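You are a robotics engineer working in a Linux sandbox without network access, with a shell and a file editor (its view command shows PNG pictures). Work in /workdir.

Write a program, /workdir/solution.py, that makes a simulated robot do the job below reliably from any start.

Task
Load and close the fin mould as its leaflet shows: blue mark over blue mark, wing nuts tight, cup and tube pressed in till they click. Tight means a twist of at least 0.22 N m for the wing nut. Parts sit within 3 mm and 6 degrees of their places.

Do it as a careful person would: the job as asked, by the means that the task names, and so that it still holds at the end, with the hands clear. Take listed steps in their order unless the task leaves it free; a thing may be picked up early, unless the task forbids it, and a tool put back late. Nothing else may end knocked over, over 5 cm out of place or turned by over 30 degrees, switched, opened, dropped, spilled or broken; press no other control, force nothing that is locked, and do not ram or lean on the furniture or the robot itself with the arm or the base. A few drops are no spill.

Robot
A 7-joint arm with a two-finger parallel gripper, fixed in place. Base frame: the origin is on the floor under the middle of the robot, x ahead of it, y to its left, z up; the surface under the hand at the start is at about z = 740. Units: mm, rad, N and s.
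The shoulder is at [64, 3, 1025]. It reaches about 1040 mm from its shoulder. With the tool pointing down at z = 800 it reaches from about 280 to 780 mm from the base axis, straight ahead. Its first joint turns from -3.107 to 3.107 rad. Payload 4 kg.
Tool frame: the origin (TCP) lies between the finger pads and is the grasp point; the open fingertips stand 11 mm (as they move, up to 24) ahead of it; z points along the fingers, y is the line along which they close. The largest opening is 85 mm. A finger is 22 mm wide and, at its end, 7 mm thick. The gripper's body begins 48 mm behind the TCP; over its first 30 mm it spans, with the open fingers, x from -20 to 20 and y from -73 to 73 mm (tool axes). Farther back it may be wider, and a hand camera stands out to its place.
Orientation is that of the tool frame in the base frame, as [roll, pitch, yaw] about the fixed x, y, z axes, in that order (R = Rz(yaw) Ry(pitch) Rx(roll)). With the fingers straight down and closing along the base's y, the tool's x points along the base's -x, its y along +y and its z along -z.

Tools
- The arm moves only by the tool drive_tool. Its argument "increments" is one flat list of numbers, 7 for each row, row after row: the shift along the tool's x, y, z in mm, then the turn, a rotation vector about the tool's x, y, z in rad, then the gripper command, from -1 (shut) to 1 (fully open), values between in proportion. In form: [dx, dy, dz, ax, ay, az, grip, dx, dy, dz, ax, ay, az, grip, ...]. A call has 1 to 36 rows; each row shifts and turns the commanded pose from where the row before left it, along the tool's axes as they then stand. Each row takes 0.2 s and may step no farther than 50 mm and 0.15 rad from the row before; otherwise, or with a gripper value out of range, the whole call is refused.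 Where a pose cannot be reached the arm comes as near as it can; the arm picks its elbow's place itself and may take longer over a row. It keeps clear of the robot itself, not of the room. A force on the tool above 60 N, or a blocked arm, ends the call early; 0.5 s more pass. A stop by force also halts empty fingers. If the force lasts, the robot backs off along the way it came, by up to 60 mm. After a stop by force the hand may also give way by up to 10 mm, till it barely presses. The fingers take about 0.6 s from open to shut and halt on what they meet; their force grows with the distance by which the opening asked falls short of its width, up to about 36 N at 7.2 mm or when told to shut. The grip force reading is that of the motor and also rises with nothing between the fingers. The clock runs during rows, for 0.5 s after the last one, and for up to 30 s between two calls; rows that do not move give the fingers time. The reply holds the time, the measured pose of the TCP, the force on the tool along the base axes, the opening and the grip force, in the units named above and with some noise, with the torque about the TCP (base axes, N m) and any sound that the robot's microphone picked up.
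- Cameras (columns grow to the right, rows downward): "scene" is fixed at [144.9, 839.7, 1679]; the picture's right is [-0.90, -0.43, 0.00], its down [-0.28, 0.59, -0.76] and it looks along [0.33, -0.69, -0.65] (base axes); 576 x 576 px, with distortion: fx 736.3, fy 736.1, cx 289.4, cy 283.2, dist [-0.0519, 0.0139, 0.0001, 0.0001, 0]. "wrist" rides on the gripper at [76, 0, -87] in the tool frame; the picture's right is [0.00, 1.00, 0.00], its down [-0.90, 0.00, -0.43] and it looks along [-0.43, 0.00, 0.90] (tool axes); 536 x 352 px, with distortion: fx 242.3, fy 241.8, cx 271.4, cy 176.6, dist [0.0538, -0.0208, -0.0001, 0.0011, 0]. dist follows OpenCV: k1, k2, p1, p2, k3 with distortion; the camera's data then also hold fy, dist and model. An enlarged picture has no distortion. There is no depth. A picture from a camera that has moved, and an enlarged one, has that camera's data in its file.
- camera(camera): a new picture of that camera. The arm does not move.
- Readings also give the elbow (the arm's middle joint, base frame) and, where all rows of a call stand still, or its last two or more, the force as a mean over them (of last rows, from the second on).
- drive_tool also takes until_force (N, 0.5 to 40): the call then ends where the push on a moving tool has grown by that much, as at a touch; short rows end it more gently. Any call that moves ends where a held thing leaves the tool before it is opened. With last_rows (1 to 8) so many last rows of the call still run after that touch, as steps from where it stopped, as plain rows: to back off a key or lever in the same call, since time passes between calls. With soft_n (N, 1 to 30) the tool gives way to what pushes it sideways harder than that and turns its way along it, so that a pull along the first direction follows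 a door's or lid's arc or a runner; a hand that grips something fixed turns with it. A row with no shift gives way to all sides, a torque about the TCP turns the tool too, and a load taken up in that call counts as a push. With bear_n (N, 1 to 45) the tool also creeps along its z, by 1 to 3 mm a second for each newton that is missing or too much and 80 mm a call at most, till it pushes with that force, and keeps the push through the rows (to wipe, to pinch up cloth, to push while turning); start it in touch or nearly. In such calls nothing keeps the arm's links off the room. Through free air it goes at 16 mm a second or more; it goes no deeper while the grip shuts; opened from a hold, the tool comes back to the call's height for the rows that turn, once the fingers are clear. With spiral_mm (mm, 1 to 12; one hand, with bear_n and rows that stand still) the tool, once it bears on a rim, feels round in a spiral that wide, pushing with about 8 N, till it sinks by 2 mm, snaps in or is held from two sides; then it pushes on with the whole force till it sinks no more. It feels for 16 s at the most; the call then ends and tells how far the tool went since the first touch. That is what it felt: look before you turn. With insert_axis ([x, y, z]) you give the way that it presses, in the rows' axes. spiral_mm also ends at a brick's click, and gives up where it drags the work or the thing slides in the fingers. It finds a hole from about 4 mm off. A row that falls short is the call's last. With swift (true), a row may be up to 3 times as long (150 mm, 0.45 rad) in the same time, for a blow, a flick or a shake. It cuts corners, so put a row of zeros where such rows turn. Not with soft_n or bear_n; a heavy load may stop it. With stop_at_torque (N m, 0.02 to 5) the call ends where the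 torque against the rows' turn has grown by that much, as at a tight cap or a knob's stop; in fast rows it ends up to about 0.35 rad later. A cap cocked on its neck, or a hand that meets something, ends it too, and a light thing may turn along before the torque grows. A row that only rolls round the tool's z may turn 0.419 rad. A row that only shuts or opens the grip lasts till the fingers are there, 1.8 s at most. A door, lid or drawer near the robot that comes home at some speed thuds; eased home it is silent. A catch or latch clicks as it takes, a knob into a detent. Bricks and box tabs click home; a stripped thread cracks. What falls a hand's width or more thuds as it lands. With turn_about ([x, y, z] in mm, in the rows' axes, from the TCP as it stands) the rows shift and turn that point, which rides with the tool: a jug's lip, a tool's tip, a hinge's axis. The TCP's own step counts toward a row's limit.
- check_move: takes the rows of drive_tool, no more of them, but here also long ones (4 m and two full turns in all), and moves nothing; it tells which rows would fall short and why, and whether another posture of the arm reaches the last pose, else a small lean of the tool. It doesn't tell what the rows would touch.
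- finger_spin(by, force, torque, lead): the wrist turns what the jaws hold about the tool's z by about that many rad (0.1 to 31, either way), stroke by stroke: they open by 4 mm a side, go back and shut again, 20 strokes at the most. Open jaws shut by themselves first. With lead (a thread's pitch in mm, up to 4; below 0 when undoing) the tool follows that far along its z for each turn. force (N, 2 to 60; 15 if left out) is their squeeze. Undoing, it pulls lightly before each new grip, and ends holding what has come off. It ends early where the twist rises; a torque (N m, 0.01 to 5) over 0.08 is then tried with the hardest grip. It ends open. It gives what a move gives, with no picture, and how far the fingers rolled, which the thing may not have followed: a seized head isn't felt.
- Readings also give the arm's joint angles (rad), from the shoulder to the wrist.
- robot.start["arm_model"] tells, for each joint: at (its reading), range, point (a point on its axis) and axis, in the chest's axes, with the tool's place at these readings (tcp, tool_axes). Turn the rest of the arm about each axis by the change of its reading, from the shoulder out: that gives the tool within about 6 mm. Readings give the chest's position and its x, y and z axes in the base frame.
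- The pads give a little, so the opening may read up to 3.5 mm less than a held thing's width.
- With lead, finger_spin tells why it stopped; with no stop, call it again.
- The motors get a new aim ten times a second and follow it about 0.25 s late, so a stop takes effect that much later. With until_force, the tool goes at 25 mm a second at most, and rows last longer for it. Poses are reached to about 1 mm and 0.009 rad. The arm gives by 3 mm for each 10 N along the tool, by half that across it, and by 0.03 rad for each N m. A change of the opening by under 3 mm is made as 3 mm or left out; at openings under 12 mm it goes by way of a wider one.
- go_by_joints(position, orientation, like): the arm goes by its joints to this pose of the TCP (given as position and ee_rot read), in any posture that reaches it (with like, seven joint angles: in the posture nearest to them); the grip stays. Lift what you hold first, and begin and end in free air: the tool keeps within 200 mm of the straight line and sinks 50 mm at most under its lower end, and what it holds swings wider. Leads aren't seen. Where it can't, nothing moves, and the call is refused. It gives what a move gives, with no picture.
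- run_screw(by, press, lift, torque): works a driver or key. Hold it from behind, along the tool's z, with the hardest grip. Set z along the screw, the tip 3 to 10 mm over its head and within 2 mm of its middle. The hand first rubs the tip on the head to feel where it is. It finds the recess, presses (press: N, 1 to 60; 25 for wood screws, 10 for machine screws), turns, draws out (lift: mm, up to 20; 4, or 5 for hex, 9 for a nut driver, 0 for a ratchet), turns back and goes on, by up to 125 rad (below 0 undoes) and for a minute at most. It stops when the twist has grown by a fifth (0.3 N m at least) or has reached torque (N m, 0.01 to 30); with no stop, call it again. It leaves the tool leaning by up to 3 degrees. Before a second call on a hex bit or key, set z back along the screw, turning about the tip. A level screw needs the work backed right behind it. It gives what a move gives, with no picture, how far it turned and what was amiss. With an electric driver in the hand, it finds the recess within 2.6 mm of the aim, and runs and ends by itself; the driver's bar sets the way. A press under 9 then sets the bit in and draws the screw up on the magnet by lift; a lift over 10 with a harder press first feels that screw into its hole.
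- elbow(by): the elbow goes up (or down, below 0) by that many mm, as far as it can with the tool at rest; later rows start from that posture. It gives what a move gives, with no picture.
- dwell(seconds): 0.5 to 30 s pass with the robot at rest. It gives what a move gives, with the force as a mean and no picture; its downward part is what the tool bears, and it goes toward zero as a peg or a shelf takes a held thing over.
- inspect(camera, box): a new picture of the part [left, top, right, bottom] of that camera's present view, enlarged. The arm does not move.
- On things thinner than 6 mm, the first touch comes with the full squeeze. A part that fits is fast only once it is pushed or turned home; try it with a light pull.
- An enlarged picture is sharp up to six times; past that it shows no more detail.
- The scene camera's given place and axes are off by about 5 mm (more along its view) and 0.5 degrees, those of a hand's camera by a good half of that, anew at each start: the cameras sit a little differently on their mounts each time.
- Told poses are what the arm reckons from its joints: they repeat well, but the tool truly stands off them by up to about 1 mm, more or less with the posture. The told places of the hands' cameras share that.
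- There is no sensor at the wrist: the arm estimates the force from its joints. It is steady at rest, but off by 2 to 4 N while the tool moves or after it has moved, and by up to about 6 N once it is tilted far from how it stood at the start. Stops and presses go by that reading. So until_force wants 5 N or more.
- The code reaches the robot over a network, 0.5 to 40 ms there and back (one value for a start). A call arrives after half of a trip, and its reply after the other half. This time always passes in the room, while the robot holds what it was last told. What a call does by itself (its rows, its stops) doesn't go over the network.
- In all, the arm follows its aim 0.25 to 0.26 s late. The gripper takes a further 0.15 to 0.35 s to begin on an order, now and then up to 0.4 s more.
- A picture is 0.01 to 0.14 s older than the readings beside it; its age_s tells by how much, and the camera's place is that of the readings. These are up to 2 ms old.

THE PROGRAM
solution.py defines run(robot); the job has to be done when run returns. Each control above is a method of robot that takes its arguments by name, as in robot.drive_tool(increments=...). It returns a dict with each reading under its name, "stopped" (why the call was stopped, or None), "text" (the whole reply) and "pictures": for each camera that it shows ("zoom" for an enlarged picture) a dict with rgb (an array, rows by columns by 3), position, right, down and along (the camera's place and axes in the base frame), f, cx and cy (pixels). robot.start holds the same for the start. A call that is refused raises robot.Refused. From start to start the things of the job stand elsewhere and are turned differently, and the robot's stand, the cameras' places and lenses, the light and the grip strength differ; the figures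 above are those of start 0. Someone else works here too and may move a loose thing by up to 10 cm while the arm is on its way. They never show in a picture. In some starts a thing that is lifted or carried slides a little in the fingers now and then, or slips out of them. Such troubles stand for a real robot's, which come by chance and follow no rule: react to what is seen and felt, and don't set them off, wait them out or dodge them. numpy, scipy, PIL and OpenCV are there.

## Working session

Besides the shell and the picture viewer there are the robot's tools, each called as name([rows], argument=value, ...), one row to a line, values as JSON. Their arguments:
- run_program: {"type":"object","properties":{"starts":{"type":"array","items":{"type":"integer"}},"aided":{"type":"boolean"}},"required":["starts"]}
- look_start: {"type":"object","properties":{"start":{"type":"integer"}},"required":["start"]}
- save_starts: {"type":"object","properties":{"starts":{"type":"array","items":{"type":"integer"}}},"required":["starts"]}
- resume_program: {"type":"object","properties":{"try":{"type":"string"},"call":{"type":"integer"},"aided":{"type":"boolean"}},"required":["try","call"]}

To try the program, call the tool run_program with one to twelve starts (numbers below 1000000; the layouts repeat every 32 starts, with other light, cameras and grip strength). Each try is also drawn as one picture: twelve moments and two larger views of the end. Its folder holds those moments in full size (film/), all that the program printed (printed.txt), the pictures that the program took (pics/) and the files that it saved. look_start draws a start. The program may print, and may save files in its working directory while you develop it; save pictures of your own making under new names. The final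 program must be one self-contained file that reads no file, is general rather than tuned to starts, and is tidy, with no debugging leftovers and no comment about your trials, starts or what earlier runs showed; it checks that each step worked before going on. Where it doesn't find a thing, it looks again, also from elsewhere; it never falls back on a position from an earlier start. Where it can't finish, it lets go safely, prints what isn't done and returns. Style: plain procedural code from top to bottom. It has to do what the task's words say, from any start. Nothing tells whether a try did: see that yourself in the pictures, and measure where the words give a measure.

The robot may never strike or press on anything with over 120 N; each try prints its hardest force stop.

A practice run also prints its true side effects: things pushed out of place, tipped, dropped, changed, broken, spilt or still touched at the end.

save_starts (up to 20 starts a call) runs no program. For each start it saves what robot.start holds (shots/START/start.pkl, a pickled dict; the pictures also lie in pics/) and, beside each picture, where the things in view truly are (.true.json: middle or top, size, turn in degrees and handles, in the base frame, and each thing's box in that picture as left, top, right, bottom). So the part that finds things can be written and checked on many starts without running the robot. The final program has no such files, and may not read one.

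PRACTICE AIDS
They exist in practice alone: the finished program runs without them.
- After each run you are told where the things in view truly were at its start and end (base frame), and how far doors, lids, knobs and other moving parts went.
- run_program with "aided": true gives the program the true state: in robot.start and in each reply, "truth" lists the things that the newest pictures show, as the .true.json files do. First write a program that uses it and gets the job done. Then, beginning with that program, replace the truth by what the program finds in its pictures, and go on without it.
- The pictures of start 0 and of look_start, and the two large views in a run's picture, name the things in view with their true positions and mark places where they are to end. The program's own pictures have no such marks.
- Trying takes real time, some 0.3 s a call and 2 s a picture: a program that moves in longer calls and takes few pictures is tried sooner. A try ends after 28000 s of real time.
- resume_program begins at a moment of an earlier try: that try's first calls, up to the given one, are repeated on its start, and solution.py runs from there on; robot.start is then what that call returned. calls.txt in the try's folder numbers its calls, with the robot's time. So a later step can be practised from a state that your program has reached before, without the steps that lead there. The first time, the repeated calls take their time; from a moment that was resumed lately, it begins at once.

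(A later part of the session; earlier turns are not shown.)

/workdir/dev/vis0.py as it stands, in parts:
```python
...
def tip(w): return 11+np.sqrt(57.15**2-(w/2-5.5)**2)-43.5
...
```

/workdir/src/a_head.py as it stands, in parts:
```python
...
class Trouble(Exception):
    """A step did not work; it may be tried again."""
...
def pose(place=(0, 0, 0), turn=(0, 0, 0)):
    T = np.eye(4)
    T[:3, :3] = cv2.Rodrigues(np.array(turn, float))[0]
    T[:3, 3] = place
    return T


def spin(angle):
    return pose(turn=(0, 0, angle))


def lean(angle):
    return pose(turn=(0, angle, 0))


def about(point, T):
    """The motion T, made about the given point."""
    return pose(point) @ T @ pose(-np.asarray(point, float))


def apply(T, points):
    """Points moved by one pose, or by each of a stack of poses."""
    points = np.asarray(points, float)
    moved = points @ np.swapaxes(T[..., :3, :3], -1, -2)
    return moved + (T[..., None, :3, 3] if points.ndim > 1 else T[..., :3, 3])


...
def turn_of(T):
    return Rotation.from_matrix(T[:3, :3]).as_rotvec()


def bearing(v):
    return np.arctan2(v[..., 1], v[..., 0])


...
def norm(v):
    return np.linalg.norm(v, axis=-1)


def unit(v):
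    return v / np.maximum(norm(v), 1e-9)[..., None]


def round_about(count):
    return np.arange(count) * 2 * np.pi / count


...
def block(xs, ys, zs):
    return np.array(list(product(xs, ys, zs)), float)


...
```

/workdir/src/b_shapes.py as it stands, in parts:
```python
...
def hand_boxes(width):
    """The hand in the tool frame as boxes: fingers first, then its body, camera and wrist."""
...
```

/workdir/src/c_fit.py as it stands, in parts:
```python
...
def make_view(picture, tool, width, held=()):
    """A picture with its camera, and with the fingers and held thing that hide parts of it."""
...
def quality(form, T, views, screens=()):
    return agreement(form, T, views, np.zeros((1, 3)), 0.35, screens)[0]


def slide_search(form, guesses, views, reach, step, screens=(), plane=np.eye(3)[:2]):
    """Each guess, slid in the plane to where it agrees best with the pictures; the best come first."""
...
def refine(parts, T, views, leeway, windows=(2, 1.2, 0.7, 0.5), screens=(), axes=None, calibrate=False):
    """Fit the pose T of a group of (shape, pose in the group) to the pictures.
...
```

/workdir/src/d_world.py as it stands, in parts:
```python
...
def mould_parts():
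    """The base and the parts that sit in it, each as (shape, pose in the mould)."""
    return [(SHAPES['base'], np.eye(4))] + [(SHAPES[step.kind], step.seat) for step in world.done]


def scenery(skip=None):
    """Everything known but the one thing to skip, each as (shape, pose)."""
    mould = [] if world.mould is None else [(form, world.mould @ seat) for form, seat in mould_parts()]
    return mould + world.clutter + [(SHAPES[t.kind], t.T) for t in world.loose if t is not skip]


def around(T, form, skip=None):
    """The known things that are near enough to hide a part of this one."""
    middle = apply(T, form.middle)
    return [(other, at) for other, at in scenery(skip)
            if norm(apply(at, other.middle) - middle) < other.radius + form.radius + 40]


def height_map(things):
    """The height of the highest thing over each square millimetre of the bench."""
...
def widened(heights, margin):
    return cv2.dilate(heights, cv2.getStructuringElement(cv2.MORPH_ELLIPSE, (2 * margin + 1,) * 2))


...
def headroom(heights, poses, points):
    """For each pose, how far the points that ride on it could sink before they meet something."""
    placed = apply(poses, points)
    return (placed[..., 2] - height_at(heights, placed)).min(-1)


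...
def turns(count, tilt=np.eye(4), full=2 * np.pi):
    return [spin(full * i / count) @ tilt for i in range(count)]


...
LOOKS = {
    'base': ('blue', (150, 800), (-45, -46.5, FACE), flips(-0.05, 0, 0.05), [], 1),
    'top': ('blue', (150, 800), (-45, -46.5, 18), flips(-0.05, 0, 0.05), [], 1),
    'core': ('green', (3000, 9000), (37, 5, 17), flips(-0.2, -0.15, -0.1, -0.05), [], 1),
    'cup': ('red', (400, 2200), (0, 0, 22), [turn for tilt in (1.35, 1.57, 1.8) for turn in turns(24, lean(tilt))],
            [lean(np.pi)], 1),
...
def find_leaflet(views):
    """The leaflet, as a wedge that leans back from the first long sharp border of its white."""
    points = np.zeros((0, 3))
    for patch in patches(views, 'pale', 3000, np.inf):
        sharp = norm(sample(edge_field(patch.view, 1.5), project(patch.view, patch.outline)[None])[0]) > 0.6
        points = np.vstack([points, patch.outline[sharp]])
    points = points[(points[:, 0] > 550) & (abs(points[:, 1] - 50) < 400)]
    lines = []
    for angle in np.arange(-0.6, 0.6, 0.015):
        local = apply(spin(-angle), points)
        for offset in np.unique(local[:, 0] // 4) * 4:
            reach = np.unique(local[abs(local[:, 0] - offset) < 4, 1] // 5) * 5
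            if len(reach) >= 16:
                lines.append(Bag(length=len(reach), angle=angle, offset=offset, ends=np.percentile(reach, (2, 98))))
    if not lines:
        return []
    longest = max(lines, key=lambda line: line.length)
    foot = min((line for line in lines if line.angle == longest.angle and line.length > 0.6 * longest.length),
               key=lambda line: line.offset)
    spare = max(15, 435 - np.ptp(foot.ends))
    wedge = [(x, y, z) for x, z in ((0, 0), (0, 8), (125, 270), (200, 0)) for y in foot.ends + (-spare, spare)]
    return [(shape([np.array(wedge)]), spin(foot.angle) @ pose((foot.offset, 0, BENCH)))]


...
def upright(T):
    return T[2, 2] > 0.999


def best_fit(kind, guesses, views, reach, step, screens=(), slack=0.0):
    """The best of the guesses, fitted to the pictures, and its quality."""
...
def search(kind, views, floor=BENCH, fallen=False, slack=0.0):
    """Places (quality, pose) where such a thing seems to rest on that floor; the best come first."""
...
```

```bash
cd /workdir && python3 - <<'E'
s=open('src/d_world.py').read()
s=s.replace('''            reach = np.unique(local[abs(local[:, 0] - offset) < 4, 1] // 5) * 5
            if len(reach) >= 16:
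                lines.append(Bag(length=len(reach), angle=angle, offset=offset, ends=np.percentile(reach, (2, 98))))
''','''            run = np.unique(local[abs(local[:, 0] - offset) < 4, 1] // 5) * 5
            if len(run) >= 16:
                run = max((run[(run >= first) & (run < first + 430)] for first in run), key=len)
                lines.append(Bag(length=len(run), angle=angle, offset=offset, ends=np.percentile(run, (2, 98))))
''')
open('src/d_world.py','w').write(s)
E
cat > src/e_arm.py <<'E'


# ---------------------------------------------------------------- moving the arm

DOWN = pose(turn=(np.pi, 0, 0))
STILL = [0.0] * 6


def note(reply):
    arm.reply, arm.width = reply, reply['grip_width']
    arm.tool = pose(reply['position'])
    arm.tool[:3, :3] = Rotation.from_euler('xyz', reply['ee_rot']).as_matrix()
    heard = ''.join(line for line in reply['text'].splitlines() if line.startswith('heard'))
    arm.clicked |= 'snap' in heard or 'click' in heard


def drive(rows, **guards):
    """Run the rows; tell whether one of the guards stopped them."""
    for first in range(0, len(rows), 36):
        increments = [float(value) for row in rows[first:first + 36] for value in (*row, arm.grip)]
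        note(arm.robot.drive_tool(increments=increments, **guards))
        stop = arm.reply['stopped']
        if arm.held and ('left the tool' in (stop or '') or arm.width < arm.held.width - 4):
            kind, arm.held = arm.held.kind, None
            raise Trouble(f'the {kind} slipped out of the fingers')
        if stop and not guards:
            raise Trouble(stop)
        if stop:
            return True
    return False


def set_opening(width):
    arm.grip = float(np.clip(width / 42.5 - 1, -1, 1))


def jaws(width):
    set_opening(width)
    drive([STILL])


def raised(T, by):
    return pose(UP * by) @ T


def rows_through(poses, step, turn_step=0.14):
    rows = []
    for A, B in zip(poses, poses[1:]):
        change = inv(A) @ B
        shift, turn = change[:3, 3], turn_of(change)
        count = int(max(norm(shift) / step, norm(turn) / turn_step)) + 1
        rows += [[*apply(pose(turn=-turn * i / count), shift / count), *turn / count] for i in range(count)]
    return rows


def glide(goal, step=12, **guards):
    return drive(rows_through([arm.tool, goal], step) + [STILL] * (not guards), **guards)


def off_by(goal):
    """How far the tool is from the goal, in mm at the fingers."""
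    change = inv(arm.tool) @ goal
    return norm(change[:3, 3]) + 60 * norm(turn_of(change))


def settle(goal, tolerance=0.6):
    for _ in range(4):
        if off_by(goal) < tolerance:
            break
        glide(goal)


def lower(distance, force, step=3):
    """Go straight down till something pushes back; tell whether it did."""
    return glide(raised(arm.tool, -distance), step, until_force=force)


def posture(poses):
    """With the elbow up: the wrist's distance from the shoulder, its bend and its roll."""
    forward = poses[..., :3, 2]
    line = poses[..., :3, 3] - arm.hand * forward - arm.shoulder
    stretch, way = norm(line), unit(line)
    cosine = np.clip((arm.fore ** 2 + stretch ** 2 - arm.upper ** 2) / (2 * arm.fore * stretch), -1, 1)[..., None]
    forearm = cosine * way - np.sqrt(1 - cosine ** 2) * np.cross(way, unit(np.cross(UP, way)))
    hinge = np.cross(forearm, forward)
    roll = np.arctan2((hinge * poses[..., :3, 0]).sum(-1), -(hinge * poses[..., :3, 1]).sum(-1))
    return stretch, np.arctan2(norm(hinge), (forearm * forward).sum(-1)), roll


def swing(a, b):
    """The least turn that takes direction a to direction b."""
    axis = np.cross(a, b)
    return unit(axis) * np.arctan2(norm(axis), a @ b)


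def sweep(A, B, step):
    """Poses from A to B: the wrist goes straight and rolls the way that keeps it off its stops."""
    tilt = swing(A[:3, 2], B[:3, 2])
    twist = bearing((inv(pose(turn=tilt) @ A) @ B)[:3, 0])
    start, end = (apply(T, (0, 0, -arm.hand)) for T in (A, B))
    options = []
    for twist in (twist, twist - np.copysign(2 * np.pi, twist)):
        count = int(max(norm(end - start) / step, abs(twist) / 0.13, norm(tilt) / 0.08)) + 2
        poses = []
        for share in np.linspace(0, 1, count):
            T = pose(turn=tilt * share) @ A @ spin(twist * share)
            T[:3, 3] = start + (end - start) * share + arm.hand * T[:3, 2]
            poses.append(T)
        _, bend, roll = posture(np.array(poses))
        roll = np.unwrap(roll)
        roll += 2 * np.pi * np.round((arm.reply['joint angles'][6] - roll[0]) / (2 * np.pi))
        options.append((abs(roll[-1]), bend.min(), np.array(poses)))
    return min(options, key=lambda option: option[0])[1:]


def hand_points(width):
    points = []
    for i, box in enumerate(hand_boxes(width)):
        spacing = 6 if i < 8 and i % 4 < 2 else 12 if i < 9 else 24
        grid = block(*(np.linspace(*ends, int(np.ceil(np.ptp(ends) / spacing)) + 1) for ends in box))
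        points.append(grid[np.any([np.isin(grid[:, k], box[k]) for k in range(3)], 0)])
    return np.vstack(points)


def load_points():
    if not arm.held:
        return np.zeros((0, 3))
    form = SHAPES[arm.held.kind]
    foot = form.solids[0].min(0), form.solids[0].max(0)
    sole = block(*(np.arange(foot[0][k], foot[1][k], 12) for k in (0, 1)), [foot[0][2]])
    return apply(arm.held.T, np.vstack([form.corners, sole[:len(sole) * (form.radius > 50)]]))


def route(goal):
    """Rows to the goal that pass just over everything on the way."""
    step = 22 if arm.held else 40
    bend, poses = sweep(arm.tool, goal, step)
    if bend < 0.3:
        middle = poses[len(poses) // 2]
        middle = about(middle[:3, 3], pose(turn=swing(middle[:3, 2], -UP))) @ middle
        poses = np.concatenate([sweep(arm.tool, middle, step)[1], sweep(middle, goal, step)[1][1:]])
    heights = np.maximum(widened(height_map(scenery()), 12) + 9, BENCH + 24)
    points = np.vstack([hand_points(arm.width), hand_points(42.5 * (arm.grip + 1)), load_points()])
    need = np.maximum(0, -headroom(heights, poses, points))
    index = np.arange(len(poses))
    lifts = (need - 0.7 * step * np.maximum(0, abs(index[:, None] - index) - 1)).max(1)
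    poses = [raised(T, lift) for T, lift in zip(poses, lifts)]
    rise = rows_through([arm.tool, poses[0]], 12) + [STILL] if lifts[0] > 0.5 else []
    sink = [STILL] + rows_through([poses[-1], goal], 10) if lifts[-1] > 0.5 else []
    return rise + rows_through(poses, 1.2 * step) + sink + [STILL]


def travel(goal):
    drive(route(goal))
    if off_by(goal) > 8:
        note(arm.robot.elbow(by=300))
        drive(route(goal))
    if off_by(goal) > 8:
        raise Trouble('the arm fell short of a pose')


def unwind():
    """Go to a plain posture, elbow up, high over the middle of the bench."""
    glide(raised(arm.tool, max(0, BENCH + 200 - arm.tool[2, 3])), 30)
    note(arm.robot.go_by_joints(position=[520, 0, BENCH + 260], orientation=[np.pi, 0, np.pi / 2],
                                like=[0, 0.4, 0, 1.5, 0, 1.2, 1.5]))


# ---------------------------------------------------------------- planning grips and views

def strain(poses, roll=None):
    """How awkward the poses are for the arm; endless where it cannot take them and rise from them."""
    stretch, bend, rolls = posture(poses)
    farthest = np.maximum(stretch, posture(raised(poses, 55))[0])
    limit = arm.upper + arm.fore - 7
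    tilt = np.arccos(np.clip(-poses[..., 2, 2], -1, 1))
    cost = (tilt / 0.8) ** 2 + np.maximum(0, farthest - limit + 25) / 40 + np.maximum(0, 0.6 - bend)
    if roll is None:
        cost += 0.4 * (rolls / 2.7) ** 6 + 0.04 * abs(rolls - arm.reply['joint angles'][6])
    else:
        cost += 0.5 * abs(rolls - roll)
    able = (farthest < limit) & (stretch > 255) & (bend > 0.35) & (bend < 1.95) & (abs(rolls) < 2.7) & (tilt < 1.2)
    return np.where(able, cost, np.inf)


def pose_costs(poses, widths, heights, roll=None):
    """Strain, plus a price for coming near things with the hand at these openings."""
    cost = strain(poses, roll)
    points = np.vstack([hand_points(width) for width in widths])
    for margin, price in ((2, np.inf), (5, 0.8), (10, 0.3)):
        left = np.isfinite(cost)
        if left.any():
            cost[left] += np.where(headroom(widened(heights, margin), poses[left], points) < 0.9, price, 0)
    return cost


def grip_choices(point, width, spins, pads, price=0.0):
    """Tool poses in a part's frame that put the point at each (across, depth) of the pads, at every tilt."""
    choices = [(pose(point) @ spin(angle) @ DOWN @ lean(tilt) @ pose((-across, 0, depth - tip(width))),
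                price + 0.08 * abs(across) + 1.2 / depth)
               for angle, tilt, (across, depth) in product(spins, np.radians(np.arange(-105, 106, 7.5)), pads)]
    return Bag(width=width, poses=np.array([T for T, _ in choices]), prices=np.array([p for _, p in choices]))


SHALLOW = [(0, 4), (-5, 4), (5, 4), (-8, 3), (8, 3)]
DEEP = [(0, 12), (0, 7), (-5, 7), (5, 7)]
GRIPS = {
    'dowel': [grip_choices((0, 0, 29), 10, [0], DEEP + SHALLOW)],
    'bush': [grip_choices((0, 0, 13.5), 14, [0], SHALLOW), grip_choices((0, 0, 9), 14, [0], SHALLOW, 0.3)],
    'core': [grip_choices((x, 0, 13.5), 56, [0, np.pi], SHALLOW, price) for x, price in ((28, 0), (12, 0.5))],
    'top': [grip_choices((2, 0, 36), 18, [0, np.pi], DEEP)],
    'nut': [grip_choices((0, 0, 8.5), 15, [0, np.pi], SHALLOW),
            grip_choices((0, 0, 15), 42, [-np.pi / 2, np.pi / 2], DEEP + SHALLOW, 1.0)],
    'cup': [grip_choices((0, 0, 26), 31.6, [0], DEEP)],
    'tube': [grip_choices((0, 0, z), 13, [0], DEEP + SHALLOW, price) for z, price in ((40, 0), (45, 0.2))],
}
ROUND = ('dowel', 'bush', 'cup', 'tube')


def plan(thing, goals, straight=False, roll=None):
    """The cheapest way to take the thing and to bring it to one of the goals, or None."""
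    form = SHAPES[thing.kind]
    others = scenery(thing)
    own = [(Bag(solids=form.solids[:1], planes=form.planes[:1]), thing.T)] if thing.kind in ('top', 'nut') else []
    here, there = height_map(others + own), height_map(others)
    starts = thing.T @ np.array(turns(24 if thing.kind in ROUND else 1))
    if thing.kind in ('dowel', 'bush') and not upright(thing.T):
        starts = np.concatenate([starts, starts @ about(form.middle, DOWN)])
    best = None
    for grips, gap in product(GRIPS[thing.kind][:1 if straight else None], (14, 7)):
        widths = grips.width, grips.width + gap
        picks = pose_costs(starts[:, None] @ grips.poses, widths, here)
        useful = np.isfinite(picks).any(0) & ((grips.poses[:, 2, 2] < -0.9999) | (not straight))
        if not useful.any():
            continue
        tools = goals[:, None] @ grips.poses[useful]
        places = pose_costs(tools, (grips.width, grips.width + 8), there, roll) + np.maximum(0, -2 * tools[..., 2, 0])
        total = grips.prices[useful] + picks[:, useful].min(0) + places.min(0) + 0.6 * (gap < 10)
        k = total.argmin()
        if np.isfinite(total[k]) and (best is None or total[k] < best.cost):
            best = Bag(cost=total[k], grip=grips.poses[useful][k], width=grips.width, opening=widths[1],
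                       start=starts[picks[:, useful][:, k].argmin()], goal=goals[places[:, k].argmin()])
    return best


def vantage(point, sight):
    """An easy tool pose from which the camera has the point at these coordinates of its own."""
    seen = apply(lens.nominal, sight)
    poses = np.array([pose(point) @ spin(angle) @ DOWN @ lean(tilt) @ pose(-seen)
                      for angle, tilt in product(round_about(24), (0, -0.25, 0.25, -0.5, 0.5))])
    costs = pose_costs(raised(poses, -15), [arm.width], height_map(scenery()))
    if not np.isfinite(costs.min()):
        raise Trouble('no place to look from')
    return poses[costs.argmin()]
E
cat > src/f_look.py <<'E'


# ---------------------------------------------------------------- looking

def photo(box, with_load=True):
    picture = arm.robot.inspect(camera='wrist', box=[float(edge) for edge in box])['pictures']['zoom']
    held = [(SHAPES[arm.held.kind], arm.tool @ arm.held.T)] if arm.held and with_load else []
    return make_view(picture, arm.tool, arm.width, held)


def look(point, radius, with_load=True):
    """An enlarged picture of what lies within the radius of the point."""
    seen = apply(inv(arm.tool @ lens.nominal @ lens.mount), point)
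    depth = max(seen[2], 40)
    half = lens.size / 2 * np.clip(2 * radius * lens.f / depth / lens.size[1], 1 / 6, 1)
    middle = np.clip(lens.centre + lens.f * seen[:2] / depth, half, lens.size - half)
    return photo([*(middle - half), *(middle + half)], with_load)


def scan():
    """Overlapping pictures of the whole bench."""
    jaws(85)
    rows = np.linspace(-460, 460, 9)
    views = []
    for y in rows[::-1] if arm.tool[1, 3] > 0 else rows:
        travel(pose((550 - 30 * (abs(y) > 400), y, BENCH + 250)) @ spin(np.pi / 2) @ DOWN)
        for left in (0, 0.245, 0.49):
            views.append(photo(np.array([left, 0.05, left + 0.51, 0.56]) * np.tile(lens.size, 2)))
    return views


def fit_mould(views, leeway=(3, 3, 0, 0, 0, 0.03), windows=(3, 2, 1.2, 0.7, 0.5), screens=(), calibrate=False):
    """Fit the mould's pose anew; tell whether the pictures bear it out."""
    parts = mould_parts()
    plates = [(form, seat) for form, seat in parts if form.radius > 100]
    screens = [*screens] + [(form, world.mould @ seat) for form, seat in parts if form.radius <= 100]
    T = refine(plates, world.mould, views, leeway, windows, screens, calibrate=calibrate)
    form, seat = plates[-1]
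    good = quality(form, T @ seat, views, screens) > 0.5
    if good:
        world.mould = T
    return good


def find_mould(views):
    if world.mould is not None and fit_mould(views):
        return
    world.mould = None
    kind, seat = ('top', FACE) if any(step.kind == 'top' for step in world.done) else ('base', 0)
    found = search(kind, views, BENCH + seat, slack=5)
    if not found or found[0][0] < 0.55:
        raise Trouble('the mould is not to be seen')
    world.mould = raised(found[0][1], BENCH - found[0][1][2, 3])


def calibrate(views):
    """Fit the camera's mount to pictures of the mould from several sides and heights."""
    middle = world.mould[:3, 3]
    heading = bearing(middle - arm.shoulder)
    views = list(views)
    for angle, end in ((2.2, -1), (0.8, 1), (-0.8, -1), (-2.2, 1)):
        point = apply(world.mould, (70 * end, 0, FACE))
        travel(raised(pose(point), 70) @ spin(heading + angle) @ DOWN)
        views += [look(point, 50), look(middle, 110)]
    fit_mould(views, (5, 5, 0, 0, 0, 0.05), (8, 6, 4, 3, 2), calibrate=True)
    if not fit_mould(views, windows=(1.5, 1, 0.7), calibrate=True):
        raise Trouble('the camera does not agree with the mould')
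    world.calibrated = True


def collect(kind, views, floors, fallen, least):
    """Note the things of this kind that the pictures show, up to the number that is still missing."""
    for floor in floors:
        missing = LOOKS[kind][5] - sum(thing.kind == kind for thing in world.loose + world.done)
        for score, T in search(kind, views, floor, fallen) if missing else []:
            middle = apply(T, SHAPES[kind].middle)
            alone = all(norm(apply(thing.T, SHAPES[thing.kind].middle) - middle) > 10 for thing in world.loose)
            if missing and score > least and alone and all(norm(middle - spot) > 6 for spot in world.mirages):
                world.loose.append(Bag(kind=kind, T=T))
                missing -= 1


def find_block(views, before):
    tubes = [thing.T for thing in world.loose if thing.kind == 'tube' and upright(thing.T)]
    guesses = [raised(T, -10) @ turn @ pose((-18, 0, 0)) for T in tubes for turn in turns(90)] or before
    if guesses:
        score, T = best_fit('block', guesses, views, 3, 3)
        if score > 0.35:
            world.loose.append(Bag(kind='block', T=T))


def survey():
    """Look over the whole bench and note afresh where everything is."""
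    views = scan()
    blocks = [thing.T for thing in world.loose if thing.kind == 'block']
    world.loose, world.clutter = [], find_leaflet(views)
    find_mould(views)
    kinds = [kind for kind in LOOKS if kind != 'base']
    for again in (False, True)[world.calibrated:]:
        world.loose = []
        for kind in kinds if again else ['top']:
            collect(kind, views, [BENCH + 10 * (kind == 'tube')], False, 0.44)
        if not again:
            calibrate(views)
    find_block(views, blocks)
    shelves = [BENCH + z for z in (FACE, LID, FLOOR, 12, 18)]
    for kind in kinds:
        collect(kind, views, [BENCH], True, 0.44)
    for kind, fallen in product(kinds, (True, False)):
        collect(kind, views, shelves, fallen, 0.5)
E
cat > src/g_job.py <<'E'


# ---------------------------------------------------------------- the steps of the job

def step_at(kind, place, z, depth):
    """depth is the way from the part's first touch down to its seat."""
    return Bag(kind=kind, seat=pose((*place, z)), depth=depth, begun=False)


def leaflet_steps():
    return ([step_at('dowel', hole, FACE - 16, 16) for hole in DOWEL_HOLES]
            + [step_at('bush', pin, FLOOR, 14) for pin in PINS]
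            + [step_at('core', np.mean(PINS, 0), FLOOR, 17), step_at('top', (0, 0), FACE, 26)]
            + [step_at('nut', stud, LID, 8) for stud in STUDS]
            + [step_at('cup', CUP_HOLE, LID - 8, 8), step_at('tube', VENT, LID - 8, 8)])


def recheck(thing, views, reach):
    """Fit a loose thing to fresh pictures; it may have been moved."""
    form = SHAPES[thing.kind]
    score, T = best_fit(thing.kind, [thing.T], views, reach, 0.75, around(thing.T, form, thing))
    if score < 0.42:
        raise Trouble(f'the {thing.kind} is not where it was')
    thing.T = T


def examine(thing):
    """Measure a thing that does not stand upright from two sides."""
    form = SHAPES[thing.kind]
    middle = apply(thing.T, form.middle)
    views = []
    for side in (-55, 55):
        travel(vantage(middle, (side, -35, 175 + form.radius / 2)))
        views.append(look(middle, form.radius + 14))
    recheck(thing, views, 6)


def measure_load(leeway, reach=0.0):
    """Fit the held part's pose in the fingers, where it may have slid or turned."""
    form = SHAPES[arm.held.kind]
    T = arm.tool @ arm.held.T
    view = look(apply(T, form.middle), min(form.radius + 10, 100), with_load=False)
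    before = quality(form, T, [view])
    pads = apply(arm.tool, (0, 0, tip(arm.width) - 6))
    guesses = [about(pads, pose(turn=arm.tool[:3, 1] * angle)) @ T for angle in np.arange(-0.6, 0.61, 0.06)]
    guesses = slide_search(form, guesses, [view], reach, 1.0, plane=arm.tool[:3, (0, 2)].T)[:2] if reach else []
    fits = [refine([(form, np.eye(4))], guess, [view], leeway, axes=arm.tool) for guess in [T, *guesses]]
    scores = [quality(form, fit, [view]) + 0.06 * (i == 0) for i, fit in enumerate(fits)]
    if max(scores) < 0.35:
        raise Trouble(f'the {arm.held.kind} is not seen in the fingers')
    arm.held.T = inv(arm.tool) @ fits[np.argmax(scores)]


def take(thing, way):
    form = SHAPES[thing.kind]
    thing.T = way.start
    set_opening(way.opening)
    above = apply(thing.T, form.corners)[:, 2].max() + 18
    hover = above - apply(thing.T @ way.grip, (0, 0, tip(way.width)))[2]
    travel(raised(thing.T @ way.grip, hover))
    middle = apply(thing.T, form.middle)
    views = [look(middle, min(form.radius + 14, 110))]
    if (thing.T @ way.grip)[2, 0] > -0.4:
        recheck(thing, views, 6)
    else:
        recheck(thing, views + world.last_views, 1.5)
    grip = thing.T @ way.grip
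    settle(raised(grip, hover))
    for force in (7, 12):
        if not lower(arm.tool[2, 3] - grip[2, 3], force, 5):
            break
    if arm.tool[2, 3] > grip[2, 3] + 2.5:
        raise Trouble(f'something is in the way of the fingers at the {thing.kind}')
    settle(grip)
    jaws(0)
    if abs(arm.width - way.width) > 3:
        jaws(way.opening)
        raise Trouble(f'the fingers did not close on the {thing.kind}')
    world.loose = [other for other in world.loose if other is not thing]
    arm.held = Bag(kind=thing.kind, width=arm.width, T=inv(arm.tool) @ thing.T)
    arm.held.T = pose((0, -apply(inv(way.grip), np.zeros(3))[1] + arm.held.T[1, 3], 0)).T.T @ arm.held.T
    measure_load((0.5, 0.7, 0.15, 0.01, 0.01, 0.03))


def let_go(extra=10):
    """Open the fingers; give the pose in which the part was left."""
    T, arm.held = arm.tool @ arm.held.T, None
    jaws(arm.width + extra)
    return T
E
```

```text
(no output)
```

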